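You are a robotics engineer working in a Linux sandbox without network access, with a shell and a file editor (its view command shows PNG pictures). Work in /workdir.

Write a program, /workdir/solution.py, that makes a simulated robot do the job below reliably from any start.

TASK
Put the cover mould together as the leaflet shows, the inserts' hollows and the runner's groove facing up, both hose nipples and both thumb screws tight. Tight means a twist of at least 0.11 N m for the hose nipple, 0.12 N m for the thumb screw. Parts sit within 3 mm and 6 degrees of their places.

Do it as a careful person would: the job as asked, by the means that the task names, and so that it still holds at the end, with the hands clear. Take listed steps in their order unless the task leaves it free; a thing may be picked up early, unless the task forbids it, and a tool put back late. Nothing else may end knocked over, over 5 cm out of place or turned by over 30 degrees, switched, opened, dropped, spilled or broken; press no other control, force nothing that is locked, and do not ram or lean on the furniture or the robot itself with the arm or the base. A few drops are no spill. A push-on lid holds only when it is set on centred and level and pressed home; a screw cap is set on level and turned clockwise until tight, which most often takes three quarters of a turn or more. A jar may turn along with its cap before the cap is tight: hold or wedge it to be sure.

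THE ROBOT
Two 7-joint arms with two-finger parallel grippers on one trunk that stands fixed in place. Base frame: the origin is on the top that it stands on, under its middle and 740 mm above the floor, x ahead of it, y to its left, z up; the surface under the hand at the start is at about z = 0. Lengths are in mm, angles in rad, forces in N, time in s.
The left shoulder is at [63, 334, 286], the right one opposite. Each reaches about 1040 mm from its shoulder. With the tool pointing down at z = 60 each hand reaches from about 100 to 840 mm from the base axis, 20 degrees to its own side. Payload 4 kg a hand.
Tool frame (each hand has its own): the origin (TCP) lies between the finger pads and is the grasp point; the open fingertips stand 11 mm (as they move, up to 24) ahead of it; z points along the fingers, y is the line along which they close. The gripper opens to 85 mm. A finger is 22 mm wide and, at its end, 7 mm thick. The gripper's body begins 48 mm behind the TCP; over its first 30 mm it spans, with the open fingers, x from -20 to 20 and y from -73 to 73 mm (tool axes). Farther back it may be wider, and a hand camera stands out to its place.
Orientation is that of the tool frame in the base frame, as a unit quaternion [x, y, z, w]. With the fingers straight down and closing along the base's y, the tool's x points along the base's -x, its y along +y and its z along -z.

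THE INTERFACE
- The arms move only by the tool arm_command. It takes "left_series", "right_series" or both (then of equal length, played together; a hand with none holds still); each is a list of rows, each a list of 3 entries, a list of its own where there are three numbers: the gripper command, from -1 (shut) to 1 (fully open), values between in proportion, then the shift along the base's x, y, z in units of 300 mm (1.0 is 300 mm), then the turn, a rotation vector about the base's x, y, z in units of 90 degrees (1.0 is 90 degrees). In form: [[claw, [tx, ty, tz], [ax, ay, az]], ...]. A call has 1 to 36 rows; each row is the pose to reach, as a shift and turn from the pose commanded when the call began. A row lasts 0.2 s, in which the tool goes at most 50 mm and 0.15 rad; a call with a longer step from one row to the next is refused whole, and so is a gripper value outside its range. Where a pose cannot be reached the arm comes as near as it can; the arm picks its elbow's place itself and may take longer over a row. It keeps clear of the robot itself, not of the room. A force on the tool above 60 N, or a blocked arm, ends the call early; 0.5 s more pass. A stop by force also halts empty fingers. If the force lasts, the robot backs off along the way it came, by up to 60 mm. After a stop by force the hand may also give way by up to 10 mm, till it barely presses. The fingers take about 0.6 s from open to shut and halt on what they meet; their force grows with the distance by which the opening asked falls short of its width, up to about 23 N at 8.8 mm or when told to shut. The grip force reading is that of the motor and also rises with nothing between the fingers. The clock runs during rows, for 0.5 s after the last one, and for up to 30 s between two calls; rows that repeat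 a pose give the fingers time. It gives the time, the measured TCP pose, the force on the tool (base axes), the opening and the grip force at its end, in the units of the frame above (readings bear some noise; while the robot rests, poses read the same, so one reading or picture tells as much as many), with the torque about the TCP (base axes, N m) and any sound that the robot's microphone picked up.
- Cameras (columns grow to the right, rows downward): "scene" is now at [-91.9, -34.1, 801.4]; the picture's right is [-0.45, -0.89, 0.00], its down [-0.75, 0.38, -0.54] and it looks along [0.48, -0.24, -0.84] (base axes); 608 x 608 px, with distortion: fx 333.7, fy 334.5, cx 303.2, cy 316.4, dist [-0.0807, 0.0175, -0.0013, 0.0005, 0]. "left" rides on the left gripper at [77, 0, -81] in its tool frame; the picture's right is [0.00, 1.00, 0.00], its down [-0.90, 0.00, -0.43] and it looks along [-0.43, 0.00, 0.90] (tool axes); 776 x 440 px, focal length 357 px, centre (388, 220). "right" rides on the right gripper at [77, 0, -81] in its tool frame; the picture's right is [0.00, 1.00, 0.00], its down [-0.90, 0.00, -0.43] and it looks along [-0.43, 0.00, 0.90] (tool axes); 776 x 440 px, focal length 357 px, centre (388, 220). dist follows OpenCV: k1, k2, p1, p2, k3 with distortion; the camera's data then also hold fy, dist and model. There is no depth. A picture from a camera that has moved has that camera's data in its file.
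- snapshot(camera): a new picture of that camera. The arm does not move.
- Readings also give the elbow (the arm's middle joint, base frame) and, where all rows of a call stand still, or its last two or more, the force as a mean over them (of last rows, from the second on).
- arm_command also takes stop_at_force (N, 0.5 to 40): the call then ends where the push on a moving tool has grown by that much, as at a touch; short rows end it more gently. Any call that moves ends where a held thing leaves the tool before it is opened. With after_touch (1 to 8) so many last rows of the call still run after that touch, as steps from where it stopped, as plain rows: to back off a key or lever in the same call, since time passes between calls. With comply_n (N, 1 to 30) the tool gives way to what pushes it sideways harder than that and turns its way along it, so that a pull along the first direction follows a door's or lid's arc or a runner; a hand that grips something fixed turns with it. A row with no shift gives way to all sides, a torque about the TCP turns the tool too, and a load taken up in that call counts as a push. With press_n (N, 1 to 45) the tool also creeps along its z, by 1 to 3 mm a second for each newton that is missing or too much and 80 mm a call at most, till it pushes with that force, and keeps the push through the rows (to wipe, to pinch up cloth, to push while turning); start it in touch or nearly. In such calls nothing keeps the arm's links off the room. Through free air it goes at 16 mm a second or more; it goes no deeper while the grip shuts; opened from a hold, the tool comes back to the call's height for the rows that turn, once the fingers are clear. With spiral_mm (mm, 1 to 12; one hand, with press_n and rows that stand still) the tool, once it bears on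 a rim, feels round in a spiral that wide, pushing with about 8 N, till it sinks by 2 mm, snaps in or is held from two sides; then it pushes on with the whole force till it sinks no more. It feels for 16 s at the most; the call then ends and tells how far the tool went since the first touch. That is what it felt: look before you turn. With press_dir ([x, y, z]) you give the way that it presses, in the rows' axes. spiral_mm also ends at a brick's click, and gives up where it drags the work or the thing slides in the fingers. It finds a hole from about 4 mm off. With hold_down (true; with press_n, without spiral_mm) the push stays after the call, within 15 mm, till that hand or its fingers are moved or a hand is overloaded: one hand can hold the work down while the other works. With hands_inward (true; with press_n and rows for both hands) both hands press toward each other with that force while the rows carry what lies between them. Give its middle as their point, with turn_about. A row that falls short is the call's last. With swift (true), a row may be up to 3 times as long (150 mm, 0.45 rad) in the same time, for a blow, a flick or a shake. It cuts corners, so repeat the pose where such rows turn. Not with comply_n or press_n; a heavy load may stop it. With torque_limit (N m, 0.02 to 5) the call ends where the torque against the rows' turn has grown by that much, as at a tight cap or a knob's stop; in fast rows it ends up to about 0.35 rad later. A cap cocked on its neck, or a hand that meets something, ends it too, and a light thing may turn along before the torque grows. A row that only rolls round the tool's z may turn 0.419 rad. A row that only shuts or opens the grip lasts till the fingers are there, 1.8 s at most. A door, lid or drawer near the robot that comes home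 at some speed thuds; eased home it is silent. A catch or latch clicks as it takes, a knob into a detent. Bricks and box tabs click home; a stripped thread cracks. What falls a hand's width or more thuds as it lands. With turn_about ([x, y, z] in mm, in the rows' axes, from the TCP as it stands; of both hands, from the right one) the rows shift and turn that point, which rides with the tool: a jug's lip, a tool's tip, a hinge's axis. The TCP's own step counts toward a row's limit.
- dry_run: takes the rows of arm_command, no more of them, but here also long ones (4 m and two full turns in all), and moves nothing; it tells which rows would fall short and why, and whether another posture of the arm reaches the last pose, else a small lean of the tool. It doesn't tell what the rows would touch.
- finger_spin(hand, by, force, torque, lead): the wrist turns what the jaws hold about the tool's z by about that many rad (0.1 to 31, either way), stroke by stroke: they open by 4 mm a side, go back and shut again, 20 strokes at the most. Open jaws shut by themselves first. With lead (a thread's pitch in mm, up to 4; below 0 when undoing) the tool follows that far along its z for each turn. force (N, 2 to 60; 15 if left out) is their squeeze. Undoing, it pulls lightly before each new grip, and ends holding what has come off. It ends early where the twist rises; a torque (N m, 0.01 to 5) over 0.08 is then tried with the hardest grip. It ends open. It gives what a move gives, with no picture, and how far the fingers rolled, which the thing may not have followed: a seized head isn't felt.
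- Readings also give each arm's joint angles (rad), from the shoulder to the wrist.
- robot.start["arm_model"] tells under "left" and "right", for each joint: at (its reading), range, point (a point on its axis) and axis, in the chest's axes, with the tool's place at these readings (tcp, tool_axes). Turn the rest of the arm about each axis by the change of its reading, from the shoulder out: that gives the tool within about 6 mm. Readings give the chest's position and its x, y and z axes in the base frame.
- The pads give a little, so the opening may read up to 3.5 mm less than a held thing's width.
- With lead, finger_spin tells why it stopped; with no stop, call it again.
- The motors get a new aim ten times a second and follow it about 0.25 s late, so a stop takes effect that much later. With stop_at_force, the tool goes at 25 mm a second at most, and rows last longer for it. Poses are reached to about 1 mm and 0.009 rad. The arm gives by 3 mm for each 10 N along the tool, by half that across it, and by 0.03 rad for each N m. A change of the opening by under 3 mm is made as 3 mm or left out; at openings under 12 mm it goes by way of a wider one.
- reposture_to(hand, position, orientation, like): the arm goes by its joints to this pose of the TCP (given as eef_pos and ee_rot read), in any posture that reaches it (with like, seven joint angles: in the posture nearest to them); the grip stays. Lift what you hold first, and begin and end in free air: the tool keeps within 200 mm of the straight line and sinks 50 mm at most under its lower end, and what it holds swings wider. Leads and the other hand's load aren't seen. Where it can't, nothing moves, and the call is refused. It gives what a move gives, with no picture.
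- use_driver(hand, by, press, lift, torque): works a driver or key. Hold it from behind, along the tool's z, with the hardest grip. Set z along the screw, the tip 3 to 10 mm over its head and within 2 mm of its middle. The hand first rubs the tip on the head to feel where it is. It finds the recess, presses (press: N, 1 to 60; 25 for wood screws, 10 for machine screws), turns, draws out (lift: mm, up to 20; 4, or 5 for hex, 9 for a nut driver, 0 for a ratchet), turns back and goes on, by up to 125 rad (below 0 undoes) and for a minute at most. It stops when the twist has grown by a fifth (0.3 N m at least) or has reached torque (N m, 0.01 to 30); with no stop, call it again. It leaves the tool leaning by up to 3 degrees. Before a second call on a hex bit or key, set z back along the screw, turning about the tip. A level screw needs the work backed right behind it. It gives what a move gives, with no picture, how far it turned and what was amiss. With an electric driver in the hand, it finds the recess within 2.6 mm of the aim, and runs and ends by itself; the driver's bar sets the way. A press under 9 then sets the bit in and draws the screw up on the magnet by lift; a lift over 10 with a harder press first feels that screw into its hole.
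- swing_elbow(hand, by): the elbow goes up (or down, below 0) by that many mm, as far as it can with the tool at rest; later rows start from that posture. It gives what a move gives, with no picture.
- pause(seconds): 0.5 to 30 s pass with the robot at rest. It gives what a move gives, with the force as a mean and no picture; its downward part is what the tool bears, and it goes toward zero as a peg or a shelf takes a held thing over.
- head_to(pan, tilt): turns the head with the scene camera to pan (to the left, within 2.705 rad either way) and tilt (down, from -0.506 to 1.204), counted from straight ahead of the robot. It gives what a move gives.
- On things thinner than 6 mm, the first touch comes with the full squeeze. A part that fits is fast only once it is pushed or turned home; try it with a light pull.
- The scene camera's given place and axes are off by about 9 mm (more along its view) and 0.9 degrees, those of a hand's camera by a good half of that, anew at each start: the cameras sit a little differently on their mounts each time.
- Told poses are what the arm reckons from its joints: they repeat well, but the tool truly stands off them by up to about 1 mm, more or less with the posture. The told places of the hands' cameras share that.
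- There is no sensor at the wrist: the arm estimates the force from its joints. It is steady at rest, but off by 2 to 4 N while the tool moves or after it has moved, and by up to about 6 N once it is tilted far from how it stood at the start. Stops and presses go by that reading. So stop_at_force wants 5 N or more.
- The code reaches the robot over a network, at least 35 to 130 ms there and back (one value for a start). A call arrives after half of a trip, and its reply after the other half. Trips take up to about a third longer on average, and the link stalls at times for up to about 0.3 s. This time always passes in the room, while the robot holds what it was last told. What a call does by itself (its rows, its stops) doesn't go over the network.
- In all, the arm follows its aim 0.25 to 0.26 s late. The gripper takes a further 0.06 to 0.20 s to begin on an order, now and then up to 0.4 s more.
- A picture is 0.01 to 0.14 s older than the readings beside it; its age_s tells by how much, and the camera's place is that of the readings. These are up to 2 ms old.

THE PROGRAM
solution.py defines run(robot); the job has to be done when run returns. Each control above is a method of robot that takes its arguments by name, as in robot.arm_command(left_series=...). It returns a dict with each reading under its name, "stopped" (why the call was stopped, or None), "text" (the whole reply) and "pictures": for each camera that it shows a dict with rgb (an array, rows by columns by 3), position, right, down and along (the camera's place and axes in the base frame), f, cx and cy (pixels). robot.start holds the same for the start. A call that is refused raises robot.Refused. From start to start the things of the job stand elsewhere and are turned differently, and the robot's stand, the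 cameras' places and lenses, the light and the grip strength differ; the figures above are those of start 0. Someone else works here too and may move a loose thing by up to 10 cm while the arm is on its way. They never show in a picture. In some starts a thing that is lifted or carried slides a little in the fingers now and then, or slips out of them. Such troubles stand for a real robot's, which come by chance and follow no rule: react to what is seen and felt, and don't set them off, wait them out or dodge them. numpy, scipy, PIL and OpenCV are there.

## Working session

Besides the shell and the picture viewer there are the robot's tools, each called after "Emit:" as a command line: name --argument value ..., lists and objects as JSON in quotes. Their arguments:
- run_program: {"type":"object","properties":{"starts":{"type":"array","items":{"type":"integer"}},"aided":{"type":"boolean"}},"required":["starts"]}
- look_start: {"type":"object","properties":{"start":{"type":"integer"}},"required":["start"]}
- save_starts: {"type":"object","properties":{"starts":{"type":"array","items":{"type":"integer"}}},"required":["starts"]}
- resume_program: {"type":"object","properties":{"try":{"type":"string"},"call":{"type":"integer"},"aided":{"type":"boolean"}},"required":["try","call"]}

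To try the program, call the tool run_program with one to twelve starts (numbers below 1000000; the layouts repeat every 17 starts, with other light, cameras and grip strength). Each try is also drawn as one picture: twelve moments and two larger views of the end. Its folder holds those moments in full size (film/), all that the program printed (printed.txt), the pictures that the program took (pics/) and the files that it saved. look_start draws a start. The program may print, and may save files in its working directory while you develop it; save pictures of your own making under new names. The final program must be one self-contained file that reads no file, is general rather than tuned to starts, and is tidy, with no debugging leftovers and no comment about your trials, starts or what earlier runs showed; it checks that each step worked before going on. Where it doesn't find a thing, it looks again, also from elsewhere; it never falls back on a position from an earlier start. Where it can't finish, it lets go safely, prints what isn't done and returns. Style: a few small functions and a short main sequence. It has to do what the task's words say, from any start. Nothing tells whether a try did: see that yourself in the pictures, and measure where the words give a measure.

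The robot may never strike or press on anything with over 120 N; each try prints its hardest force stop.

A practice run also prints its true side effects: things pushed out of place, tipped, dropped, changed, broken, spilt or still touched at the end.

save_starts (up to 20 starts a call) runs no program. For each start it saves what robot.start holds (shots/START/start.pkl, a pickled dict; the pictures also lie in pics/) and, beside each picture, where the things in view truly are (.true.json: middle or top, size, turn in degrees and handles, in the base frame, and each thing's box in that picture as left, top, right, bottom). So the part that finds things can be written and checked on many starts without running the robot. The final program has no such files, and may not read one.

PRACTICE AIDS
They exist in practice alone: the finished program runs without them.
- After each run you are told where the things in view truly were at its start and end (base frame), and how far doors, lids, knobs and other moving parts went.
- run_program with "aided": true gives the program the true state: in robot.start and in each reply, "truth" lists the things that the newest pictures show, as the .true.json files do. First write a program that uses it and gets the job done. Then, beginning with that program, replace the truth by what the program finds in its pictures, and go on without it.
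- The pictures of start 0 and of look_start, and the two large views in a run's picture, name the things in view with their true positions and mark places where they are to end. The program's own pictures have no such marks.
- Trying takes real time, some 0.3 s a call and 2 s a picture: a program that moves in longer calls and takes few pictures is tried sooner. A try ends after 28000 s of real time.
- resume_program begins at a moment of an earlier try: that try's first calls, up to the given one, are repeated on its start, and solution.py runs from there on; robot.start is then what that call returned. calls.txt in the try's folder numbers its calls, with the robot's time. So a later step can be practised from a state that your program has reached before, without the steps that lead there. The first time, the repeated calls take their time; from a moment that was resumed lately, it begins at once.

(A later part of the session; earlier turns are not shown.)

```bash
cd /workdir/dev; cat src/a_shapes.py src/b_view.py
```

```text
"""Puts the cover mould together: runner bar, inserts, hose nipples, pillars,
top plate, guide bushes, sprue bush, locating ring and thumb screws.

Every part is found in the hand cameras' pictures by fitting its known shape to
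their edges. Lengths are in mm, angles in rad, poses are 4 x 4 matrices.
"""
from copy import copy
from dataclasses import dataclass
from itertools import product

import cv2
import numpy as np
from numpy.linalg import inv, norm
from scipy.ndimage import gaussian_filter1d
from scipy.optimize import least_squares
from scipy.spatial.transform import Rotation

PI = np.pi
SIDES = (-1, 1)


class Trouble(Exception):
    """A step did not work."""


# ---------------------------------------------------------------- poses

def pose(xyz=(0, 0, 0), yaw=0.0, pitch=0.0, roll=0.0):
    T = np.eye(4)
    T[:3, :3] = turn((0, 0, yaw)) @ turn((0, pitch, 0)) @ turn((roll, 0, 0))
    T[:3, 3] = xyz
    return T


def turn(vector):
    return cv2.Rodrigues(np.array(vector, float))[0]


def placed(T, points):
    return np.asarray(points, float) @ T[:3, :3].T + T[:3, 3]


def step_between(a, b):
    """Shift and rotation vector, in the base's axes, that take a to b."""
    spin = Rotation.from_matrix(b[:3, :3] @ a[:3, :3].T).as_rotvec()
    return np.concatenate([b[:3, 3] - a[:3, 3], spin])


def stepped(T, step):
    T = T.copy()
    T[:3, 3] += step[:3]
    if len(step) > 3:
        T[:3, :3] = turn(step[3:]) @ T[:3, :3]
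    return T


def raised(T, by):
    return stepped(T, (0, 0, by))


def line(a, b, stride=40.0):
    """Poses from a (left out) to b, close enough to each other to be rows."""
    step = step_between(a, b)
    n = int(max(norm(step[:3]) / stride, norm(step[3:]) / 0.13)) + 1
    return [stepped(a, step * (i + 1) / n) for i in range(n)]


def heading(T):
    return np.arctan2(T[1, 0], T[0, 0])


def apart(a, b):
    """Distance between two poses, seen from above."""
    return norm(a[:2, 3] - b[:2, 3])


# ---------------------------------------------------------------- shapes

def block(a, b, z0, z1, x=0.0, y=0.0):
    """A solid: middle, half sizes, radius of its upright edges."""
    return (x, y, (z0 + z1) / 2, a, b, (z1 - z0) / 2, 0.0)


def drum(r, z0, z1):
    return block(r, r, z0, z1)[:6] + (r,)


def circle(r, z, x=0.0, y=0.0):
    """An edge: rows of a point and its tangent."""
    a = np.linspace(0, 2 * PI, int(12 + 2.5 * r), endpoint=False)
    c, s, o = np.cos(a), np.sin(a), 0 * a
    return np.c_[x + r * c, y + r * s, z + o, -s, c, o]


def segment(a, b):
    a, b = np.array(a, float), np.array(b, float)
    length = norm(b - a)
    along = np.linspace(1.5, length - 1.5, int(2 + length ** 0.7))[:, None]
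    tangent = (b - a) / length
    return np.c_[a + along * tangent, 0 * along + tangent]


def oblong(a, b, z, x=0.0, y=0.0):
    ends = [(x - a, y - b, z), (x + a, y - b, z), (x + a, y + b, z), (x - a, y + b, z)]
    return np.vstack([segment(ends[i - 1], ends[i]) for i in range(4)])


def rims(solid):
    """The edges of a solid."""
    x, y, z, a, b, h, r = solid
    if r:
        return [circle(r, z + h * s) for s in SIDES]
    posts = [segment((x + a * i, y + b * j, z - h), (x + a * i, y + b * j, z + h))
             for i, j in product(SIDES, SIDES)]
    return [oblong(a, b, z + h * s, x, y) for s in SIDES] + posts


class Shape:
    """A kind of thing: its solids, its edges, its colour and the ways in which it can rest."""

    def __init__(self, name, solids, marks=(), colour=None, rests=(), edges=None, hollow=()):
        self.name, self.solids, self.colour, self.hollow = name, solids, colour, hollow
        self.hull = np.vstack([rim for s in solids for rim in rims(s)])
        self.edges = np.vstack([*(edges or [self.hull]), *marks])
        self.height = self.hull[:, 2].max()
        self.middle = np.array([0, 0, self.height / 2])
        self.radius = norm(self.hull[:, :3] - self.middle, axis=1).max()
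        self.rests = [self.resting(pose(pitch=a, roll=b)) for a, b in [(0, 0), *rests]]
        self.round = all(s[6] for s in solids) and np.allclose(
            (self.edges[:, :2] * self.edges[:, 3:5]).sum(1), 0)

    def resting(self, T):
        """The pose in which it lies on the mat over the origin, turned like T."""
        T = stepped(T, -placed(T, self.middle))
        return raised(T, -placed(T, self.hull[:, :3])[:, 2].min())

    def balls(self):
        """Balls (x, y, z, radius) along its edges."""
        picks = np.unique(self.hull[:, :3] // 11, axis=0, return_index=True)[1]
        return np.c_[self.hull[picks, :3], np.full(len(picks), 7.0)]


@dataclass(eq=False)
class Thing:
    shape: Shape
    T: np.ndarray
    score: float = 0.0  # the share of its edges that the pictures show
    sight: float = 0.0  # how many edge points they should show

    @property
    def evidence(self):
        return (self.score - 0.2) * self.sight

    @property
    def middle(self):
        return placed(self.T, self.shape.middle)

    @property
    def upright(self):
        return self.T[2, 2] > 0.97

    def outline(self, eye):
        """Points and tangents of its edges, its drums' flanks and its hollow's walls that face eye."""
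        edges = [self.shape.edges]
        ex, ey, _ = eye = placed(inv(self.T), eye)
        for wall in self.shape.hollow:
            x, y, _, tx, ty, _ = wall.T
            edges.append(wall[tx * (ey - y) - ty * (ex - x) > 0.15 * norm(eye)])
        for (_, _, z, _, _, h, r), s in product(self.shape.solids, SIDES):
            if 0 < r < np.hypot(ex, ey):
                a = np.arctan2(ey, ex) + s * np.arccos(r / np.hypot(ex, ey))
                x, y = r * np.cos(a), r * np.sin(a)
                edges.append(segment((x, y, z - h), (x, y, z + h)))
        edges = np.vstack(edges)
        return placed(self.T, edges[:, :3]), edges[:, 3:] @ self.T[:3, :3].T


class Solids:
    """The solids of some things, for asking about distances and lines of sight."""

    def __init__(self, things):
        rows = [(inv(t.T), s) for t in things for s in t.shape.solids]
        frames, self.sizes = (np.array(part) for part in zip(*rows))
        self.axes = frames[:, :3, :3]
        self.origins = frames[:, :3, 3] - self.sizes[:, :3]

    def local(self, points):
        return self.axes @ points.reshape(-1, 3).T + self.origins[:, :, None]

    def gap(self, points):
        x, y, z = (np.abs(self.local(points)) - self.sizes[:, 3:6, None]).swapaxes(0, 1)
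        radius = self.sizes[:, 6:]
        flat = corner_gap(x + radius, y + radius) - radius
        return corner_gap(flat, z).min(0).reshape(points.shape[:-1])

    def hide(self, points, eye):
        start = self.local(eye)
        ray = self.local(points) - start + 1e-9
        half = self.sizes[:, 3:6, None] - 0.15
        middle, spread = -start / ray, half / np.abs(ray)
        enter, leave = (middle - spread).max(1), (middle + spread).min(1)
        a, b = (ray[:, :2] ** 2).sum(1), (ray[:, :2] * start[:, :2]).sum(1)
        radius = np.where(self.sizes[:, 6:] > 0, half[:, 0], 1e5)
        root = np.sqrt(np.maximum(b * b - a * ((start[:, :2] ** 2).sum(1) - radius ** 2), 0))
        enter, leave = np.maximum(enter, (-b - root) / a), np.minimum(leave, (root - b) / a)
        return (np.minimum(leave, 1) > np.maximum(enter, 0)).any(0)


def corner_gap(a, b):
    return np.where(np.minimum(a, b) > 0, np.sqrt(a * a + b * b), np.maximum(a, b))


CORNERS = [(46 * i, 78 * j) for i, j in product(SIDES, SIDES)]
POCKETS = [(19 * i, 47 * j) for i, j in product(SIDES, SIDES)]
PORTS = [(0, 121 * j) for j in SIDES]
TAPS = [(0, 21 * j) for j in SIDES]
SOCKETS = list(product((-25.5, 25.5), (-75, -25, 25, 75), [4]))
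ON_SIDE, ON_END, INVERTED = (PI / 2, 0), (0, PI / 2), (PI, 0)

BASE = Shape(
    "mould base", [block(62.5, 95, 0, 30), block(62.5, 135, 0, 12), block(16, 135, 0, 30)],
    edges=[oblong(62.5, 95, 30), oblong(28.5, 7.5, 30)]
    + [oblong(10.5, 36.5, 30, *p) for p in POCKETS] + [circle(7.35, 30, *p) for p in CORNERS]
    + [circle(5, 30, *p) for p in PORTS] + [oblong(16, 20, 30, 0, 115 * j) for j in SIDES])
RUNNER = Shape(
    "runner bar", [block(28, 7, 0, 30)],
    [segment((19 * s, -7, 30), (19 * s, 7, 30)) for s in SIDES],
    "warm", [ON_SIDE, ON_END, INVERTED], hollow=[oblong(21, 2, 30)])
INSERT = Shape(
    "cavity insert", [block(10, 36, 0, 30)], [], "grey", [ON_SIDE, ON_END, INVERTED],
    hollow=[segment((6.7 * s, -24 * s, 30), (6.7 * s, 24 * s, 30)) for s in SIDES]
    + [end[s * end[:, 1] > 24] for s in SIDES for end in [circle(6.7, 30, 0, 24 * s)]])
NIPPLE = Shape(
    "hose nipple", [drum(4.1, 0, 40), drum(11.1, 7.5, 18.3), drum(5.25, 22, 37)], [],
    "warm", [ON_SIDE, (1.88, 0)],
    [circle(*c) for c in [(4.2, 0), (11.15, 7.5), (10.3, 18.9), (4.45, 18.8), (4.1, 40)]])
PILLAR = Shape(
    "guide pillar", [drum(7, 2.2, 57.8), drum(5, 0, 60)], [], "grey", [ON_SIDE])
PLATE = Shape(
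    "top plate", [block(62.5, 95, 0, 8), block(22, 36, 8, 20)], colour="grey",
    edges=[oblong(62.5, 95, 8), oblong(22, 36, 20), circle(6.3, 20)]
    + [circle(11.3, 8, *p) for p in CORNERS] + [circle(2.75, 20, *p) for p in TAPS])
BUSH = Shape(
    "guide bush", [drum(10.9, 0, 8.3), drum(13.8, 8.3, 18)], [circle(7.6, z) for z in (0, 18)],
    "warm", [ON_SIDE, (1.15, 0), INVERTED])
SPRUE = Shape(
    "sprue bush", [drum(6, 0, 20), drum(12, 20, 28.3), drum(10.6, 28.3, 30)], [circle(6, 30)],
    "grey", [ON_SIDE, (1.28, 0), INVERTED])
RING = Shape(
    "locating ring", [drum(28.7, 0, 10)],
    [circle(12.5, 10)] + [circle(2.75, 10, *p) for p in TAPS], "red")
SCREW = Shape(
    "thumb screw", [drum(2.4, 0, 20), drum(5, 14.5, 20), drum(9.1, 17.7, 28.9), drum(8.1, 22, 30)], [],
    "grey", [ON_SIDE, INVERTED])
RACK = Shape("rack", [block(46, 98, 0, 20)], colour="warm", edges=[oblong(46, 98, 20)])
STAND = Shape("stand", [drum(18, 0, 20)], [circle(6.3, 20)], "warm")
LEAFLET = Shape("leaflet", [block(155, 210, -100, 0, x=155)])
LEAFLET_SLOPE = 1.05
NEIGHBOURS = Shape("other jobs' things, left of the base",
                   [block(300, 1000, 0, 70, 240, 1580), block(200, 1000, 0, 300, 400, 1540)])
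WALL = Shape("wall", [block(500, 3000, -100, 2000, x=500)])
TABLE = Shape("table", [block(3000, 3000, -500, 0)])
MAST = Shape("mast", [drum(52, 0, 400), block(60, 40, 400, 900, x=-100)])
ARM_FOOT = Shape("arm's foot", [drum(48, 0, 200), drum(70, 200, 340)])


def fingertip(opening):
    """How far the fingertips stand ahead of the TCP."""
    return np.sqrt(57.1 ** 2 - (opening / 2 - 5) ** 2) - 32.8


# ---------------------------------------------------------------- pictures

MOUNT = pose((77, 0, -81.3), pitch=-0.4456) @ pose(yaw=PI / 2)
MOUNT_PLAY = np.array([4, 4, 6, 0.008, 0.008, 0.008])
FINGER = Shape("finger", [block(12.5, 5, -40, 1, y=4), block(16, 17, -75, -22, y=18)])
X, Y, Z, ROLL, PITCH, YAW = range(6)


class Camera:
    """What has been learnt about a hand camera: how it sits on its mount, and its colour cast."""

    def __init__(self):
        self.fix, self.greys = np.eye(4), []

    def balanced(self, rgb):
        """The picture with the walls, the leaflet and the steel parts made grey."""
        sample = rgb[:280:4, ::4].reshape(-1, 3) + 1.0
        ratios = sample / sample[:, 1:2]
        self.greys.append(ratios[(np.abs(np.log(ratios)).max(1) < 0.4) & (sample.max(1) < 250)])
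        return (rgb / np.median(np.vstack(self.greys[:4]), axis=0)).astype(np.float32)


class View:
    """One picture of a hand camera."""

    def __init__(self, picture, tcp, opening, camera):
        self.camera, self.f = camera, picture["f"]
        self.centre = np.array([picture["cx"], picture["cy"]])
        self.tool = pose(tcp)
        axes = np.transpose([picture[k] for k in ("right", "down", "along")])
        self.tool[:3, :3] = axes @ MOUNT[:3, :3].T
        self.fingers = [
            Thing(FINGER, self.tool @ pose(yaw=a) @ pose((0, opening / 2, fingertip(opening))))
            for a in (0, PI)]
        self.rgb = camera.balanced(picture["rgb"])
        self.size = np.array(self.rgb.shape[1::-1])
        self.rim = np.pad(self.covered(self.fingers, 11)[2:-2, 2:-2], 2, constant_values=True)
        smooth = cv2.GaussianBlur(self.rgb, (0, 0), 0.8)
        gx, gy = (cv2.Sobel(smooth, -1, i, 1 - i, scale=1 / 8) for i in (1, 0))
        energy = (gx * gx + gy * gy).sum(2)
        self.grain = max(np.sqrt(np.median(energy)), 0.8)
        doubled = np.dstack([(gx * gx - gy * gy).sum(2), 2 * (gx * gy).sum(2)])
        self.slant = doubled / (energy + (4 * self.grain) ** 2)[..., None]
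        r, g, b = cv2.split(smooth + 4)
        burnt = picture["rgb"].min(2) > 200
        self.blind = cv2.erode((picture["rgb"].min(2) > 225).astype(np.uint8), np.ones((5, 5)))
        mat = (g > 1.28 * r) & (b > 0.62 * g) & (b < 1.25 * g) & ~burnt
        red, warm = (r > 1.9 * g), (r > 1.2 * b) & (g > 1.1 * b)
        self.colours = {"mat": mat, "red": red, "warm": warm & ~red, "blue": b > 1.3 * g,
                        "grey": ~(mat | red | warm) | burnt, "dark": g < 0.8 * np.median(g)}

    @property
    def T(self):
        return self.tool @ MOUNT @ self.camera.fix

    @property
    def eye(self):
        return self.T[:3, 3]

    def project(self, points):
        local = (points - self.eye) @ self.T[:3, :3]
        return self.centre + self.f * local[..., :2] / np.maximum(local[..., 2:], 1)

    def ground(self, pixels, z):
        """Where the pixels' rays meet the level z."""
        rays = np.c_[np.atleast_2d(pixels - self.centre) / self.f, np.ones(np.size(pixels) // 2)]
        rays = rays @ self.T[:3, :3].T
        return self.eye + rays * (z - self.eye[2]) / np.minimum(rays[:, 2:], -0.01)

    def shows(self, points, things):
        framed = (np.abs(self.project(points) - self.size / 2) < self.size / 2 - 4).all(1)
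        return framed & ~Solids(things + self.fingers).hide(points, self.eye)

    def edges_of(self, thing, others):
        """Visible edge points of a thing, with their pixels and their normals in the picture."""
        points, tangents = thing.outline(self.eye)
        seen = self.shows(points, others + [thing])
        seen &= sampled(self.blind, self.project(points)[None])[0] == 0
        points, pixels = points[seen], self.project(points[seen])
        along = self.project(points + 0.1 * tangents[seen]) - pixels
        return points, pixels, along[:, ::-1] * (1, -1) / (norm(along, axis=1)[:, None] + 1e-9)

    def without(self, things):
        """The same view, blind to the edges of some things."""
        view = copy(self)
        view.blind = self.blind.copy()
        for thing in things:
            _, pixels, normals = self.edges_of(thing, things)
            dashes = pixels[:, None] + normals[:, None, ::-1] * [(4, -4), (-4, 4)]
            cv2.polylines(view.blind, dashes.round().astype(np.int32), False, 1, 3)
        view.slant = self.slant * (view.blind == 0)[..., None]
        return view

    def offsets(self, pixels, normals, reach):
        """How far along each normal the picture has an edge; nan where it has none."""
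        s = np.arange(-reach - 1.5, reach + 1.6, 0.5)
        across = pixels[:, None] + s[:, None] * normals[:, None]
        sideways = normals[:, None, ::-1] * (0.8, -0.8)
        profile = sum(sampled(self.rgb, across + k * sideways) for k in (-1, 0, 1)) / 3
        slope = 2 * norm(gaussian_filter1d(profile, 1.2, axis=1, order=1, mode="nearest"), axis=2)
        left, mid, right = slope[:, 2:-4], slope[:, 3:-3], slope[:, 4:-2]
        peak = (mid >= left) & (mid > right) & (mid > 3.5 * self.grain)
        place = s[3:-3] + 0.25 * (left - right) / np.minimum(left + right - 2 * mid, -1e-6)
        best = (peak * np.sqrt(mid) / (1 + (s[3:-3] / reach) ** 2)).argmax(1)[:, None]
        return np.take_along_axis(np.where(peak, place, np.nan), best, 1)[:, 0]

    def leverage(self, points, normals):
        """Pixels along the normals for each mm that the points shift."""
        local = (points - self.eye) @ self.T[:3, :3]
        depthwise = -(normals * local[:, :2]).sum(1) / local[:, 2]
        return (np.c_[normals, depthwise] * self.f / local[:, 2:]) @ self.T[:3, :3].T

    def covered(self, things, grow):
        """The pixels on which some things show."""
        mask = np.zeros(self.size[::-1], np.uint8)
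        for thing in things:
            for solid in thing.shape.solids:
                pixels = self.project(placed(thing.T, np.vstack(rims(solid))[:, :3]))
                cv2.fillConvexPoly(mask, cv2.convexHull(pixels.clip(-9e3, 9e3).astype(np.int32)), 1)
        return cv2.dilate(mask, np.ones((grow, grow))) > 0


def sampled(image, pixels):
    return cv2.remap(image, pixels.astype(np.float32), None, cv2.INTER_LINEAR)


def robust_step(jacobian, offsets, scale, free):
    step, stiffness = np.zeros(6), [(0.5 if k < 3 else 300) if k in free else 1e14 for k in range(6)]
    for _ in range(4):
        weights = 1 / (1 + ((offsets - jacobian @ step) / scale) ** 2) ** 2
        weighted = jacobian.T * weights
        step = np.linalg.solve(weighted @ jacobian + np.diag(stiffness), weighted @ offsets)
    return step


def variety(rows):
    """A count of edge points in which those that all run one way are worth nothing."""
    ways = rows[:, :2] / (norm(rows[:, :2], axis=1)[:, None] + 1e-9)
    return 2 * np.sqrt(abs(np.linalg.det(ways.T @ ways)))


def fit(thing, views, others, free=(X, Y, YAW), reaches=(4, 3, 2, 1.5), frame=pose()):
    """The thing moved onto the edges in the views, along and about some axes of a frame."""
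    thing, axes = Thing(thing.shape, thing.T), frame[:3, :3]
    for reach in reaches:
        rows, pivot = [], stepped(frame, thing.middle - frame[:3, 3])
        for view in views:
            points, pixels, normals = view.edges_of(thing, others)
            if len(points) > 12:
                pull = view.leverage(points, normals)
                rows.append(np.c_[pull @ axes, np.cross(points - thing.middle, pull) @ axes,
                                  view.offsets(pixels, normals, reach)])
        if not rows:
            return Thing(thing.shape, thing.T)
        rows = np.vstack(rows)
        met = rows[~np.isnan(rows[:, 6])]
        step = robust_step(met[:, :6], met[:, 6], reach / 2, free)
        thing.T = pivot @ stepped(pose(), step) @ inv(pivot) @ thing.T
        near = np.abs(met[:, 6] - met[:, :6] @ step) < 0.45 + 0.2 * norm(met[:, :3], axis=1)
        thing.sight = variety(rows) + 2
        thing.score = variety(met[near]) / thing.sight
    return thing


def slid(thing, views, others, span):
    """The thing shifted by up to span to where the views' edges run most like its own."""
    grid = np.linspace(-span, span, int(span / 1.5) * 2 + 1)
    shifts = np.array(list(product(grid, grid, [0])))
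    total, count = np.zeros(len(shifts)), 20
    for view in views:
        _, pixels, normals = (a[::2] for a in view.edges_of(thing, others))
        if len(pixels):
            moves = view.project(thing.middle + shifts) - view.project(thing.middle)
            nx, ny = normals.T
            found = sampled(view.slant, pixels + moves[:, None]).reshape(len(shifts), -1)
            total += found @ np.c_[nx * nx - ny * ny, 2 * nx * ny].ravel()
            count += len(pixels)
    return Thing(thing.shape, stepped(thing.T, shifts[total.argmax()]), total.max() / count)
```

```bash
cd /workdir/dev; cat src/c_arm.py
```

```text
# ---------------------------------------------------------------- arms

def hand_balls(opening):
    """The gripper and its camera as balls (x, y, z, radius) in the tool frame."""
    tip, half = fingertip(opening), opening / 2
    balls = [(0, 0, -70, 24), (82, 0, -92, 32), (50, 25, -155, 30), (50, -25, -155, 30)]
    balls += [(0, 0, z, 44) for z in (-115, -150, -190, -230)]
    for s in SIDES:
        balls += [(x, s * (half + 3.5), tip - 3.5, 3.5) for x in (-8, 0, 8)]
        balls += [(x, s * (half + 5), tip - z, 5.5) for x in (-6, 6) for z in (12, 22, 32)]
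        balls += [(0, s * (half + 15), tip - 50, 18), (0, s * (half / 2 + 34), -58, 21)]
    return np.array(balls)


def placed_balls(T, balls):
    return np.c_[placed(T, balls[:, :3]), balls[:, 3]]


class Links:
    """One arm's kinematics, from the model that the robot gives."""

    def __init__(self, model, chest):
        self.rest, self.limits = np.array(model["at"]), np.array(model["range"])
        self.points = np.array(model["point"]) + chest
        self.axes = np.array(model["axis"]) / norm(model["axis"], axis=1)[:, None]
        self.tool = pose(np.add(model["tcp"], chest))
        self.tool[:3, :3] = Rotation.from_matrix(np.transpose(model["tool_axes"])).as_matrix()
        T, points, axes = self.forward(np.zeros(7))
        self.shoulder = np.r_[points[0, :2], points[1, 2]]
        self.lengths = np.diff([*points[1::2, 2], T[2, 3]])
        self.signs, self.stretched = np.sign(axes.sum(1)), T[:3, :3]

    def forward(self, q):
        T, points, axes = np.eye(4), [], []
        for point, axis, angle in zip(self.points, self.axes, q - self.rest):
            points.append(T[:3, :3] @ point + T[:3, 3])
            axes.append(T[:3, :3] @ axis)
            T[:3, :3] = T[:3, :3] @ turn(axis * angle)
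            T[:3, 3] = points[-1] - T[:3, :3] @ point
        return T @ self.tool, np.array(points), np.array(axes)

    def posture(self, T, swivel):
        """Joint angles for a pose with the third joint at swivel, or None."""
        upper, fore, hand = self.lengths
        x, y, z = T[:3, 3] - hand * T[:3, 2] - self.shoulder
        bend = (x * x + y * y + z * z - upper ** 2 - fore ** 2) / (2 * upper * fore)
        out = fore * np.sqrt(max(1 - bend ** 2, 0))
        side = out * np.sin(swivel) / np.hypot(x, y)
        if abs(bend) > 0.96 or abs(side) > 0.95:
            return None
        q = [np.arctan2(y, x) - np.arcsin(side),
             np.arctan2(np.hypot(x, y) * np.sqrt(1 - side ** 2), z)
             - np.arctan2(out * np.cos(swivel), upper + fore * bend), swivel, np.arccos(bend)]
        R = (pose(yaw=q[0], pitch=q[1]) @ pose(yaw=q[2], pitch=q[3]))[:3, :3].T
        R = R @ T[:3, :3] @ self.stretched.T
        q.append(np.arctan(R[1, 2] / R[0, 2]))
        R = turn((0, 0, -q[4])) @ R
        q += [np.arctan2(R[0, 2], R[2, 2]), np.arctan2(R[1, 0], R[1, 1])]
        q = np.array(q) * self.signs
        return None if self.excess(q, 1.5).any() else q

    def excess(self, q, spare=1.0):
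        """How far each joint stands in the margin at the ends of its range."""
        margin = spare * np.array([0.2, 0.1, 1.0, 0.03, 0.2, 0.08, 0.2])
        return np.abs(q - q.clip(self.limits[:, 0] + margin, self.limits[:, 1] - margin))

    def follow(self, q, poses):
        """The joint angles with which the arm follows rows, or None if it can't."""
        path, allowed = [], 1.5 * self.excess(q)
        for goal in poses:
            for _ in range(3):
                T, points, axes = self.forward(q)
                jacobian = np.r_[np.cross(axes, T[:3, 3] - points).T, axes.T]
                error = step_between(T, goal)
                change = jacobian.T @ np.linalg.solve(jacobian @ jacobian.T, error)
                q = q + change
                if norm(change) < 0.02:
                    break
            if norm(change) > 0.02 or (self.excess(q) > allowed).any():
                return None
            path.append(q)
        return path

    def balls(self, q, hand):
        """The whole arm as balls, with those of its hand."""
        T, points, _ = self.forward(q)
        shoulder, elbow, wrist = points[1::2]
        share = np.array([[0.4], [0.6], [0.8], [1.0]])
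        middles = np.r_[shoulder + share * (elbow - shoulder), elbow + share * (wrist - elbow)]
        return np.r_[np.c_[middles, (52, 54, 62, 73, 52, 48, 50, 54)], placed_balls(T, hand)]


class Room:
    """What one arm has to keep clear of."""

    def __init__(self, things, other_arm):
        self.solids, self.other = Solids(things), other_arm

    def spare(self, balls):
        """The clearance of each ball beyond a margin that grows with its size."""
        gaps = self.solids.gap(balls[..., :3])
        others = norm(balls[..., None, :3] - self.other[:, :3], axis=-1) - self.other[:, 3] - 20
        return np.minimum(gaps, others.min(-1)) - 1.15 * balls[..., 3]

    def lets_pass(self, balls):
        """Whether moving balls keep clear; those that start too near may not get any nearer."""
        balls = np.array(balls)
        thirds = np.linspace(balls[:-1], balls[1:], 3, endpoint=False, axis=1)
        spare = self.spare(np.concatenate([*thirds, balls[-1:]]))
        return (spare > np.maximum.accumulate(spare).clip(None, 0) - 3).all() and spare[-1].min() > -3


SWIVELS = (0, -0.4, 0.4, -0.8, 0.8)
LIFTS = (0, 20, 45, 70, 110, 170, 240, 320)


def sweep(a, b):
    """The postures between two, with all joints turning evenly."""
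    return list(np.linspace(a, b, int(np.abs(b - a).max() / 0.06) + 2))


class Arm:
    def __init__(self, robot, name):
        self.robot, self.name = robot, name
        self.links = Links(robot.start["arm_model"][name], robot.start["chest position"])
        self.opening, self.held = 85.0, None
        self.camera = Camera()
        self.read(robot.start)
        self.aim = self.T

    def read(self, reply):
        self.T = pose(reply[self.name + "_eef_pos"])
        self.T[:3, :3] = Rotation.from_quat(reply[self.name + "_ee_rot"]).as_matrix()
        self.q = np.array(reply[self.name + "_joint angles"])
        self.width = reply[self.name + "_gripper_width"]
        self.force = np.array(reply[self.name + "_wrist_force"])
        self.torque = np.array(reply[self.name + "_torque"])

    def call(self, control, goal, **arguments):
        """Runs a control that should end at goal, and keeps track of the commanded pose."""
        try:
            reply = getattr(self.robot, control)(**arguments)
        except self.robot.Refused as refusal:
            raise Trouble(f"{control} was refused: {refusal}")
        self.read(reply)
        miss = step_between(goal, self.T)
        arrived = norm(miss[:3]) < 1.5 and norm(miss[3:]) < 0.015
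        pushed = norm(self.force) > 9 and len(arguments) == 1
        self.aim = self.T if reply["stopped"] or not (arrived or pushed) else stepped(goal, arrived * miss / 4)
        return reply

    def series(self, poses):
        steps = [step_between(self.aim, T) for T in poses]
        claw = self.opening / 42.5 - 1
        rows = [[claw, (s[:3] / 300).tolist(), (s[3:] * 2 / PI).tolist()] for s in steps]
        return {self.name + "_series": rows}

    def rows(self, poses, **options):
        return self.call("arm_command", poses[-1], **self.series(poses), **options)

    def grip(self, opening):
        self.opening = min(opening, 85.0)
        self.rows([self.aim])

    def rise(self, by):
        self.glide(line(self.aim, raised(self.aim, by), 20))

    def lower(self, goal):
        """Goes gently down round a part, stopping at a touch."""
        self.rows(line(self.aim, goal, 10) + [goal], stop_at_force=8)
        if norm(step_between(goal, self.T)[:3]) > 2.5:
            raise Trouble(f"the {self.name} hand met something on its way down")

    def press(self, force, depth, **options):
        """Lets the tool sink, by up to about depth, till it pushes with a force."""
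        rows = [self.aim] * int(np.clip(6 + depth / 1.5, 6, 36))
        return self.rows(rows, press_n=force, press_dir=[0, 0, -1], **options)

    def view(self):
        picture = self.robot.snapshot(camera=self.name)["pictures"][self.name]
        return View(picture, self.T[:3, 3], self.width, self.camera)

    def glide(self, poses, **options):
        """Moves through free air."""
        for i in range(0, len(poses), 36):
            self.check(self.rows(poses[i:i + 36], **options), poses[:i + 36][-1])

    def reposture(self, T, q):
        self.check(self.call(
            "reposture_to", T, hand=self.name, position=T[:3, 3].tolist(), like=q.tolist(),
            orientation=Rotation.from_matrix(T[:3, :3]).as_quat().tolist()), T)

    def check(self, reply, goal):
        miss = step_between(goal, self.T)
        if reply["stopped"] or norm(miss[:3]) > 7 or norm(miss[3:]) > 0.06:
            print('MISS', miss, self.q)  #D
            raise Trouble(reply["stopped"] or f"the {self.name} hand fell short")

    def hand(self):
        balls = hand_balls(self.width)
        if self.held:
            balls = np.r_[balls, placed_balls(self.held.T, self.held.shape.balls())]
        return balls

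    def balls(self):
        return self.links.balls(self.q, self.hand())

    def reach(self, room, poses, hand):
        """The last posture with which the arm passes all poses, or None."""
        if all(room.spare(placed_balls(T, hand)).min() > 0 for T in poses[::-1]):
            for swivel in SWIVELS:
                postures = [self.links.posture(T, swivel) for T in poses]
                if all(q is not None for q in postures) and all(
                        room.spare(self.links.balls(q, hand[:0])).min() > 0 for q in postures):
                    return postures[-1]
        return None

    def travel(self, room, goal, below=0.0):
        """Goes to goal in a posture that also reaches some way below; False if there is no clear way."""
        legs = Pilot(self.links, self.hand(), room).legs(self.aim, self.q, goal, below)
        for poses, posture in legs:
            if posture is None:
                self.glide(poses)
            else:
                self.reposture(poses[0], posture)
        return bool(legs)


class Pilot:
    """Finds clear ways for one arm. A leg is rows with None, or one pose with a posture."""

    def __init__(self, links, hand, room):
        self.links, self.hand, self.room = links, hand, room

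    def clear(self, path, more=0.0):
        hand = self.hand + (0, 0, 0, more)
        return bool(path) and self.room.lets_pass([self.links.balls(q, hand) for q in path])

    def lands(self, q, fall, below):
        path = self.links.follow(q, fall)
        beyond = path and self.links.follow(path[-1], fall[-1:] + line(fall[-1], raised(fall[-1], -below)))
        return self.clear(path) and self.clear(beyond, -60)

    def legs(self, start, q, goal, below):
        """A low way up, across and down with the elbow up, else one round what is in between."""
        links, blocked = self.links, []
        for lift, swivel in sorted(product(LIFTS, SWIVELS), key=lambda way: way[0] + 250 * abs(way[1])):
            level = min(start[2, 3], goal[2, 3]) + lift
            top, over = (raised(T, max(level - T[2, 3], 0)) for T in (start, goal))
            rise, fall = [start] + line(start, top), [over] + line(over, goal) + [goal]
            posture = links.posture(over, swivel)
            risen = posture is not None and links.follow(q, rise)
            if risen and self.lands(posture, fall, below):
                joints, across = sweep(risen[-1], posture), [top] + line(top, over)
                path = np.abs(posture - risen[-1]).max() < 0.4 and links.follow(risen[-1], across)
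                if path and self.clear(risen + path) and self.lands(path[-1], fall, below):
                    return [(rise + across + fall, None)]
                if self.clear(risen + joints) and self.clear(joints, 10):
                    return [(rise, None), *self.by_joints([risen[-1], posture]), (fall, None)]
                if self.clear(risen) and self.clear([posture] * 2):
                    blocked.append((rise, risen[-1], posture, fall))
        for rise, first, last, fall in blocked[::len(blocked) // 3 + 1]:
            postures = self.roundabout(first, last)
            if postures:
                return [(rise, None), *self.by_joints(postures), (fall, None)]
        return []

    def by_joints(self, postures):
        stops = [q for a, b in zip(postures, postures[1:])
                 for q in np.linspace(a, b, int(np.abs(b - a)[:6].max()) + 2)[1:]]
        return [([self.links.forward(q)[0]], q) for q in stops]

    def roundabout(self, first, last):
        """Postures from first to last, found by growing a tree of clear sweeps from each."""
        chance, trees = np.random.default_rng(0), [[[first]], [[last]]]
        for k in range(300):
            mine, theirs = trees[k % 2], trees[1 - k % 2]
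            wish = first + chance.random(7) * (last - first) + chance.normal(0, 0.5, 7)
            branch = min(mine, key=lambda b: norm(b[-1] - wish))
            q = branch[-1] + chance.uniform(0.1, 1) * (wish - branch[-1])
            if not self.links.excess(q).any() and self.clear(sweep(branch[-1], q), 10):
                mine.append(branch + [q])
                near = min(theirs, key=lambda b: norm(b[-1] - q))
                if self.clear(sweep(near[-1], q), 10):
                    return (mine[-1] + near[::-1])[::1 - 2 * (k % 2)]
        return []
```

```bash
cd /workdir/dev; cat src/d_find.py src/e_bench.py
```

```text
# ---------------------------------------------------------------- finding

class Patch:
    """A patch of one picture."""

    def __init__(self, view, mask):
        self.view, self.pixels = view, np.argwhere(mask)[:, ::-1]
        self.border = (cv2.dilate(mask.astype(np.uint8), np.ones((7, 7))) > mask).nonzero()
        self.spot = view.ground(self.pixels.mean(0), 20)[0]
        self.distance = norm(self.spot - view.eye)
        self.area = len(self.pixels) * ((self.spot - view.eye) @ view.T[:3, 2] / view.f) ** 2

    def frame(self, z):
        """Middle and direction of the patch, if what it shows is at the height z."""
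        points = self.view.ground(self.pixels, z)[:, :2].astype(np.float32)
        middle, _, angle = cv2.minAreaRect(points)
        return pose((*middle, 0), np.radians(angle))

    def share(self, mask):
        return mask[self.pixels[:, 1], self.pixels[:, 0]].mean()

    def is_cut(self):
        return self.share(self.view.rim) > 0


def patches(view, mask, thinnest=3):
    mask = cv2.morphologyEx(mask.astype(np.uint8), cv2.MORPH_OPEN, np.ones((thinnest, thinnest)))
    count, labels, stats, _ = cv2.connectedComponentsWithStats(mask)
    return [Patch(view, labels == k) for k in range(1, count) if 60 < stats[k, 4] < 90000]


def find_base(view):
    """The mould base, from its two blue blocks; None if the view doesn't show it."""
    blocks = [p.frame(30) for p in patches(view, view.colours["blue"]) if 500 < p.area < 3500]
    found = []
    for a, b in product(blocks, blocks):
        x, y = (b - a)[:2, 3]
        if y > 0 and abs(apart(a, b) - 230) < 25:
            guess = Thing(BASE, pose((a + b)[:3, 3] / 2, np.arctan2(-x, y)))
            found.append(fit(slid(guess, [view], [], 12), [view], []))
    return max((base for base in found if base.score > 0.4), key=lambda t: t.score, default=None)


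def find_bounds(views, base, free):
    """Walls round the mat that has been seen and some free balls, and the leaflet behind the base."""
    xs, ys = np.arange(-100, 1100, 4.0), np.arange(-1200, 1200, 4.0)
    cells = np.dstack([*np.meshgrid(xs, ys), np.zeros((len(ys), len(xs)))])
    mat = np.zeros(cells.shape[:2], np.uint8)
    for view in views:
        seen = sampled(view.colours["mat"].astype(np.uint8), view.project(cells))
        seen[norm(cells - view.eye, axis=2) > 1.8 * view.eye[2]] = 0
        mat |= cv2.morphologyEx(seen, cv2.MORPH_OPEN, np.ones((5, 5)))
    across, ahead = ys[mat.sum(1) > 20], xs[mat.sum(0) > 20]
    x, y, _, radius = (free * (1, 1, 1, 0.8)).T
    bounds = [Thing(WALL, pose((0, min(*across, *(y - radius), -420) - 3, 0), -PI / 2)),
              Thing(WALL, pose((0, max(*across, *(y + radius), 600), 0), PI / 2)),
              Thing(WALL, pose((max(*ahead, *(x + radius), 600), 0, 0)))]
    if base:
        inside, around = (cv2.boxFilter(mat, cv2.CV_32F, size, normalize=False)
                          for size in ((25, 103), (35, 115)))
        behind = (xs > base.T[0, 3] + 150) & (np.abs(ys - base.T[1, 3]) < 150)[:, None]
        gap = np.where(behind, around - 4 * inside, -1e9)
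        row, column = np.unravel_index(gap.argmax(), gap.shape)
        bounds.append(Thing(LEAFLET, pose((xs[column] - 58, ys[row], 0), pitch=-LEAFLET_SLOPE)))
        bounds.append(Thing(NEIGHBOURS, base.T))
    return bounds


def guesses(shape, rest, frame):
    """A shape resting one way with its middle over a frame, at all turns that look different."""
    steps = 1 if shape.round and abs(rest[2, 2]) > 0.99 else 48
    return [Thing(shape, frame @ pose(yaw=k * PI / 24) @ rest) for k in range(steps)]


def best_fit(things, views, others, span, free=(X, Y, YAW)):
    """The one of some guesses that fits the views best."""
    things = sorted((slid(t, views, others, span) for t in things), key=lambda t: -t.score)
    return max((fit(t, views, others, free) for t in things[:len(free)]), key=lambda t: t.score)


def align(mark, views, others):
    """Fits a camera's mounting and a thing's place so that the camera's views of it agree."""
    camera, sightings = views[0].camera, []
    starts = [Thing(mark.shape, mark.T @ pose((0, 0, z), yaw))
              for z, yaw in product((-11, 0, 11), (-0.02, 0, 0.02))]
    for view in views:
        seen = fit(best_fit(starts, [view], others, 33, (X, Y, Z, YAW)), [view], others, range(6))
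        if seen.score > 0.65:
            points, pixels, _ = view.edges_of(seen, others)
            sightings.append((view, placed(inv(seen.T), points), pixels))

    def moved(change):
        camera.fix = stepped(pose(), change[:6] * MOUNT_PLAY)
        return mark.T @ pose((*change[6:8], 0), change[8] / 100)

    def misses(change):
        T = moved(change)
        errors = [view.project(placed(T, points)) - pixels for view, points, pixels in sightings]
        return np.concatenate([change[:6], change[6:] / 30, *(error.ravel() for error in errors)])

    return fit(Thing(mark.shape, moved(least_squares(misses, np.zeros(9), loss="soft_l1").x)), views, others)


def merit(thing):
    return thing.score * max(thing.evidence, 0) ** 0.5 * (1.3 if thing.upright else 1)


def explain(patch, shape, rest, views, others):
    """How a shape that rests one way best accounts for a patch."""
    top = placed(rest, shape.hull[:, :3])[:, 2].max()
    thing = best_fit(guesses(shape, rest, patch.frame(0.75 * top)), views, others, 15)
    thing.score *= min(1.15 * patch.share(patch.view.covered([thing], 5)), 1)
    thing.score *= Solids(others).gap(placed(thing.T, shape.hull[:, :3])).min() > -4
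    return thing


def showing(views, point, others):
    """The three nearest views that show a point."""
    views = [v for v in views if norm(v.eye - point) < 450 and v.shows(point[None], others)[0]]
    return sorted(views, key=lambda view: norm(view.eye - point))[:3]


def identify(patch, shapes, views, others, upright, least):
    """The thing that a patch shows, as the nearest views see it; or None."""
    views = [patch.view] + [v for v in showing(views, patch.spot, others) if v is not patch.view][:2]
    found = [explain(patch, shape, rest, views, others)
             for shape in shapes for rest in shape.rests[:1 if upright else None]
             if 0.15 < patch.area / shape.radius ** 2 < 4.5
             and patch.share(patch.view.colours[shape.colour]) > 0.3]
    DBG(patch, found)  #D
    return max((t for t in found if t.score > least and t.evidence > 20), key=merit, default=None)


def strays(views, known, fixtures):
    """The patches on the mat that no known thing explains, the best seen first."""
    solids, found = Solids(fixtures), []
    for view in views:
        pixels = np.dstack(np.meshgrid(*(np.arange(1.5, n, 4) for n in view.size)))
        floor = view.ground(pixels.reshape(-1, 2), 1)
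        off = solids.hide(floor, view.eye) | (norm(floor - view.eye, axis=1) > 1.7 * view.eye[2])
        off = np.kron(off.reshape(pixels.shape[:2]), np.ones((4, 4), bool))
        unknown = ~(view.colours["mat"] | view.covered(known + view.fingers, 7))
        found += [patch for thinnest in (3, 7) for patch in patches(view, unknown & ~off, thinnest)
                  if unknown[patch.border].mean() < 0.4]
        unlike_walls = unknown & (view.colours["dark"] | ~view.colours["grey"])
        found += [patch for patch in patches(view, unlike_walls, 5) if 0 < patch.share(off) < 0.9
                  and view.shows(patch.spot[None], fixtures)[0] and not patch.is_cut()]
    return sorted(found, key=lambda patch: patch.distance + 300 * patch.is_cut())


def right_way_up(thing, views, others):
    """The thing, or the same turned over if its hollow shows better that way."""
    if not thing.shape.hollow:
        return thing
    over = Thing(thing.shape, thing.T @ pose(2 * thing.shape.middle, roll=PI))
    same, over = (fit(t, views, others, (), [1.5]) for t in (thing, over))
    return over if over.evidence > same.evidence else thing


def attitudes(shape):
    """Turns spread evenly over all the ways in which a shape can lie."""
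    count, spins = (300, 1) if shape.round else (150, 16)
    return [pose(yaw=2.4 * k, pitch=np.arccos(1 - k / 150)) @ pose(yaw=spin * PI / 16)
            for k, spin in product(range(count), range(spins))]


def edge_volumes(view, cells, others, blur):
    """For eight directions in a view, how much each cell in space looks like an unexplained edge."""
    seen = np.array([view.shows(layer.reshape(-1, 3), others) for layer in cells])
    pixels = view.project(cells).reshape(len(cells), -1, 2)
    kernel = np.ones((int(blur * view.f) | 1,) * 2)
    ways = [(view.slant @ (np.cos(a), np.sin(a))).clip(0) ** 3 for a in np.arange(8) * PI / 4]
    return [np.float32((sampled(cv2.dilate(way, kernel), pixels) - 0.25) * seen).reshape(cells.shape[:3])
            for way in ways]


def comb(shape, point, views, others):
    """Searches all turns and all places round a point for a shape, whatever it lies on."""
    views, cell = [view.without(others) for view in views], max(shape.radius / 11, 2.2)
    pad, (nx, ny, nz) = int(shape.radius / cell) + 1, (np.array([220, 220, 90]) / cell).astype(int)
    first = np.array([point[0] - 110, point[1] - 110, 5])
    cells = first + cell * np.stack(np.mgrid[-pad:nx + pad, -pad:ny + pad, -pad:nz + pad], axis=-1)
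    volumes = [edge_volumes(view, cells, others, 1.5 * cell / norm(view.eye - point)) for view in views]
    found = []
    for T in attitudes(shape):
        thing, total = Thing(shape, pose(point) @ T @ pose(-shape.middle)), np.zeros((nx, ny, nz), np.float32)
        for view, volume in zip(views, volumes):
            points, _, normals = (a[::3] for a in view.edges_of(thing, []))
            ways = np.round(np.arctan2(normals[:, 1], normals[:, 0]) * 8 / PI).astype(int) % 8
            for (i, j, k), way in zip(np.round((points - point) / cell).astype(int) + pad, ways):
                total += volume[way][i:i + nx, j:j + ny, k:k + nz]
        place = first + cell * np.array(np.unravel_index(total.argmax(), total.shape))
        found.append(Thing(shape, stepped(thing.T, place - point), total.max()))
    reaches = np.geomspace(2 * cell, 1.5, 8).round(1)
    best = max((fit(thing, views, others, range(6), reaches)
                for thing in sorted(found, key=lambda t: -t.score)[:40]), key=merit)
    plain = fit(best, views, [], (), [1.5])
    print('  comb', shape.name, best.middle, best.T[:3, 2], '%.2f %d %d' % (best.score, best.sight, plain.sight), TRUE(shape, best.T @ pose(shape.middle)))  #D
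    return best if best.score > 0.5 and best.evidence > max(40, 0.2 * plain.sight) else None


KIT = {PLATE: 1, RACK: 1, STAND: 1, RUNNER: 1, INSERT: 4, NIPPLE: 2, PILLAR: 4, BUSH: 4,
       SPRUE: 1, RING: 1, SCREW: 2}
ROUND = [(0, 0), (170, 0), (190, -260), (10, -260), (-170, -260), (-170, 0), (-170, 260),
         (10, 260), (190, 260)]
STRAIGHT_DOWN = 0.44
SIGHTS = [(0, 0, 330, 0, STRAIGHT_DOWN), (0, 80, 240, 1.6, 0.22), (0, -80, 190, -1.6, 0),
          (50, 0, 170, -0.3, 0), (0, -60, 170, 1.9, 0)]


class Bench:
    """The things on the bench as far as they have been seen, and the arms that work there."""

    def __init__(self, robot):
        self.arms = [Arm(robot, "right"), Arm(robot, "left")]
        self.active = None
        self.free = np.vstack([arm.balls() for arm in self.arms])
        self.body = [Thing(TABLE, pose()), Thing(MAST, pose())]
        self.body += [Thing(ARM_FOOT, pose((*arm.links.shoulder[:2], 0))) for arm in self.arms]
        self.base, self.filled, self.tight = None, {}, []
        self.calibrated = {}  # the base's pose as each arm reckons it
        self.sought = 0  # searches in vain since a part was last found
        self.bounds, self.loose, self.overviews, self.tried, self.mistaken = [], [], [], [], []

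    @property
    def mould(self):
        return [self.base, *self.filled.values()] if self.base else []

    def known(self, *without):
        return [thing for thing in self.mould + self.loose if thing not in without]

    def missing(self):
        have = [thing.shape for thing in self.known() + [a.held for a in self.arms if a.held]]
        return [shape for shape in KIT if have.count(shape) < KIT[shape]]

    def other(self, arm):
        return self.arms[arm is self.arms[0]]

    def room(self, arm, *without):
        """What an arm has to keep clear of once the other one is parked."""
        other = self.other(arm)
        q = self.berths(other)[0][1] if other is self.active else other.q
        things = self.body + self.bounds + self.known(*without)
        return Room(things, other.links.balls(q, other.hand()))

    def berths(self, arm):
        """Poses and postures in which an arm is out of the way, the best first."""
        room = Room(self.body + self.bounds, self.other(arm).balls())
        shoulder, found = pose((*arm.links.shoulder[:2], 0)), []
        for bearing in np.sign(shoulder[1, 3]) * np.arange(1.4, -0.5, -0.2):
            T = shoulder @ pose(yaw=bearing) @ pose((270, 0, 340), roll=PI)
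            q = arm.reach(room, [T], hand_balls(85) + (0, 0, 0, 15))
            if q is not None:
                found.append((T, q))
        return found + [(arm.aim, arm.q)]

    def park(self):
        """Takes the arm that has been at work out of the way."""
        for T, _ in self.berths(self.active) if self.active else ():
            if self.active.travel(self.room(self.active), T):
                break

    def use(self, arm):
        if arm is not self.active:
            self.park()
        self.active = arm
        if self.base:
            if arm not in self.calibrated:
                self.calibrate(arm)
            self.base.T = self.calibrated[arm]

    def approach(self, arm, tool, height):
        """Brings an arm's tool to some height above a pose."""
        self.use(arm)
        if not arm.travel(self.room(arm), raised(tool, height), height):
            raise Trouble(f"the {arm.name} arm has no clear way")

    def look(self, target, distance, arms=None, yaw=None, pitch=STRAIGHT_DOWN):
        """A list of one view of a point, from as near the wanted side as can be; else empty."""
        fixtures, options = Solids(self.body + self.bounds), []
        for arm, a, b in product(arms or self.arms, np.arange(-8, 8) * PI / 8, np.arange(-2, 4) * 0.22):
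            T = pose(yaw=a, pitch=PI + b)
            T = stepped(T, target - placed(T @ MOUNT, (0, -0.1 * distance, distance)))
            q = arm.links.posture(T, 0)
            if q is not None and q[1] > -0.2 and abs(q[0]) < 1.9 and fixtures.gap(np.linspace(target, (T @ MOUNT)[:3, 3], 9)[2:]).min() > 0:
                effort = 0.15 * np.abs(q - arm.q).max() if yaw is None else 1 - np.cos(a - yaw)
                options.append((abs(b - pitch) + effort + (arm is not self.active), arm, T))
        rooms = {arm: self.room(arm) for arm in self.arms}
        for _, arm, T in sorted(options, key=lambda option: option[0]):
            if arm.reach(rooms[arm], [T], hand_balls(85) + (0, 0, 0, 10)) is not None:
                if arm is not self.active:
                    self.use(arm)
                if arm.travel(self.room(arm), T):
                    if not arm.held and arm.opening < 85:
                        arm.grip(85)
                    return [arm.view()]
        return []

    def overview(self, target, distance, **options):
        """A look from high up, which also shows where the walls and the leaflet are."""
        views = self.look(np.array(target), distance, **options)
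        self.overviews += views
        exact = [view for view in self.overviews for arm in self.calibrated if view.camera is arm.camera]
        self.bounds = find_bounds(exact or self.overviews, self.base, self.free)
        return views

    def find_mould(self):
        right, left = self.arms
        for arm, x, y, yaw in [(left, 300, 300, 0), (right, 300, -250, 0), (right, 300, -30, 1),
                               (right, 300, -500, -1), (right, 450, -250, 2), (left, 450, 150, -2)]:
            for view in self.overview((x, y, 0), 520, arms=[arm], yaw=yaw):
                base = find_base(view)
                if base:
                    self.base, self.bounds = base, find_bounds(self.overviews, base, self.free)
                    return
        raise Trouble("the mould base is nowhere to be seen")

    def calibrate(self, arm):
        """Learns how an arm's camera sits on its mount, from views of the mould."""
        mark = [thing for thing in self.mould if thing.shape in (BASE, PLATE)][-1]
        views, seen = [], Thing(mark.shape, mark.T)
        for x, y, distance, yaw, pitch in SIGHTS:
            views += self.look(placed(mark.T, (x, y, mark.shape.height)), distance, [arm], yaw, pitch)
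        for _ in views[:3]:
            seen = align(seen, views, self.known(mark))
        print('calib', arm.name, len(views), seen.T[:3, 3], round(heading(seen.T), 4), round(seen.score, 2), d6(pose(), arm.camera.fix))  #D
        if seen.score < 0.65 or len(views) < 2:
            raise Trouble(f"the {arm.name} camera's views of the mould don't agree")
        self.calibrated[arm] = seen.T @ inv(mark.T) @ self.base.T

    def survey(self, yaw=None):
        """Looks all round the mould base and notes what lies there."""
        views = []
        for spot in ROUND:
            views += self.overview(placed(self.base.T, (*spot, 10)), 330, yaw=yaw)
        self.update(views, 0.36)

    def look_round(self, point, distance):
        """Views of a point from three sides."""
        views = self.look(point, distance)
        for view, change in product(views[:], (1.2, -1.2)):
            views += self.look(point, distance, None, heading(view.tool) + PI + change, 0)
        return views

    def search(self, point):
        """Looks round a point and notes the missing parts there, however they lie."""
        point = np.array([point[0], point[1], 20])
        views = self.look_round(point, 250)
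        self.update(views, 0.65)
        for shape in self.missing():
            if views and shape in HOLDS:
                self.add(comb(shape, point, views, self.known() + self.bounds), views)
        return views

    def update(self, views, least):
        """Forgets the things that are no longer in their places, and notes missing ones on the mat."""
        for thing in self.loose[:]:
            near = showing(views, thing.middle, self.known(thing) + self.body + self.bounds)
            if sum(300 / norm(view.eye - thing.middle) for view in near) > 1.2:
                seen = fit(thing, near, self.known(thing))
                if seen.score < 0.22 and seen.sight > 30:
                    print('  gone', thing.shape.name, thing.middle, round(seen.score, 2), len(near), TRUE(thing.shape, thing.T @ pose(thing.shape.middle)))  #D
                    self.loose.remove(thing)
        self.notice(views, [PLATE, RACK], least)
        for rack, socket in product([t for t in self.loose if t.shape is RACK], SOCKETS):
            pillar = Thing(PILLAR, rack.T @ pose(socket))
            if PILLAR in self.missing() and all(apart(t.T, pillar.T) > 10 for t in self.known(rack)):
                pillar = best_fit([pillar], views, self.known(), 4)
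                self.add(pillar if pillar.score > 0.45 and pillar.evidence > 25 else None, views)
        self.notice(views, list(KIT)[2:], least)

    def notice(self, views, shapes, least):
        """Notes the things on the mat: first those that plainly stand upright, then the rest."""
        found = strays(views, self.known(), self.body + self.bounds) if self.missing() else []
        for upright, least in ((True, 0.65), (False, least)):
            wanted, tried = [shape for shape in shapes if shape in self.missing()], []
            for patch in found if wanted else ():
                if (sum(norm(patch.spot - spot) < 20 for spot in tried) < 3
                        and patch.share(patch.view.covered(self.known(), 7)) < 0.5):
                    tried.append(patch.spot)
                    self.add(identify(patch, wanted, views, self.known() + self.bounds, upright, least), views)

    def is_likely(self, thing):
        """Not so if it has twice been a mistake, or if it may be a plug of the job to the left."""
        mistakes = sum(t.shape is thing.shape and apart(t.T, thing.T) < 3 for t in self.mistaken)
        return mistakes < 2 and (thing.shape is INSERT or thing.middle[1] < self.base.middle[1] + 420)

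    def add(self, thing, views):
        """Notes a thing; of more than the kit has of its kind, the least likely is dropped."""
        if thing and self.is_likely(thing):
            thing.T = right_way_up(thing, showing(views, thing.middle, []), self.known()).T
            self.loose.append(thing)
            if len(self.overviews) > 11 or len(self.mould) > 1: print('  found', thing.shape.name, thing.middle, thing.T[:3, 2], round(thing.score, 2), TRUE(thing.shape, thing.T @ pose(thing.shape.middle)))  #D
            if sum(t.shape is thing.shape for t in self.known()) > KIT[thing.shape]:
                alike = [t for t in self.loose if t.shape is thing.shape]
                self.loose.remove(min(alike, key=merit))
```

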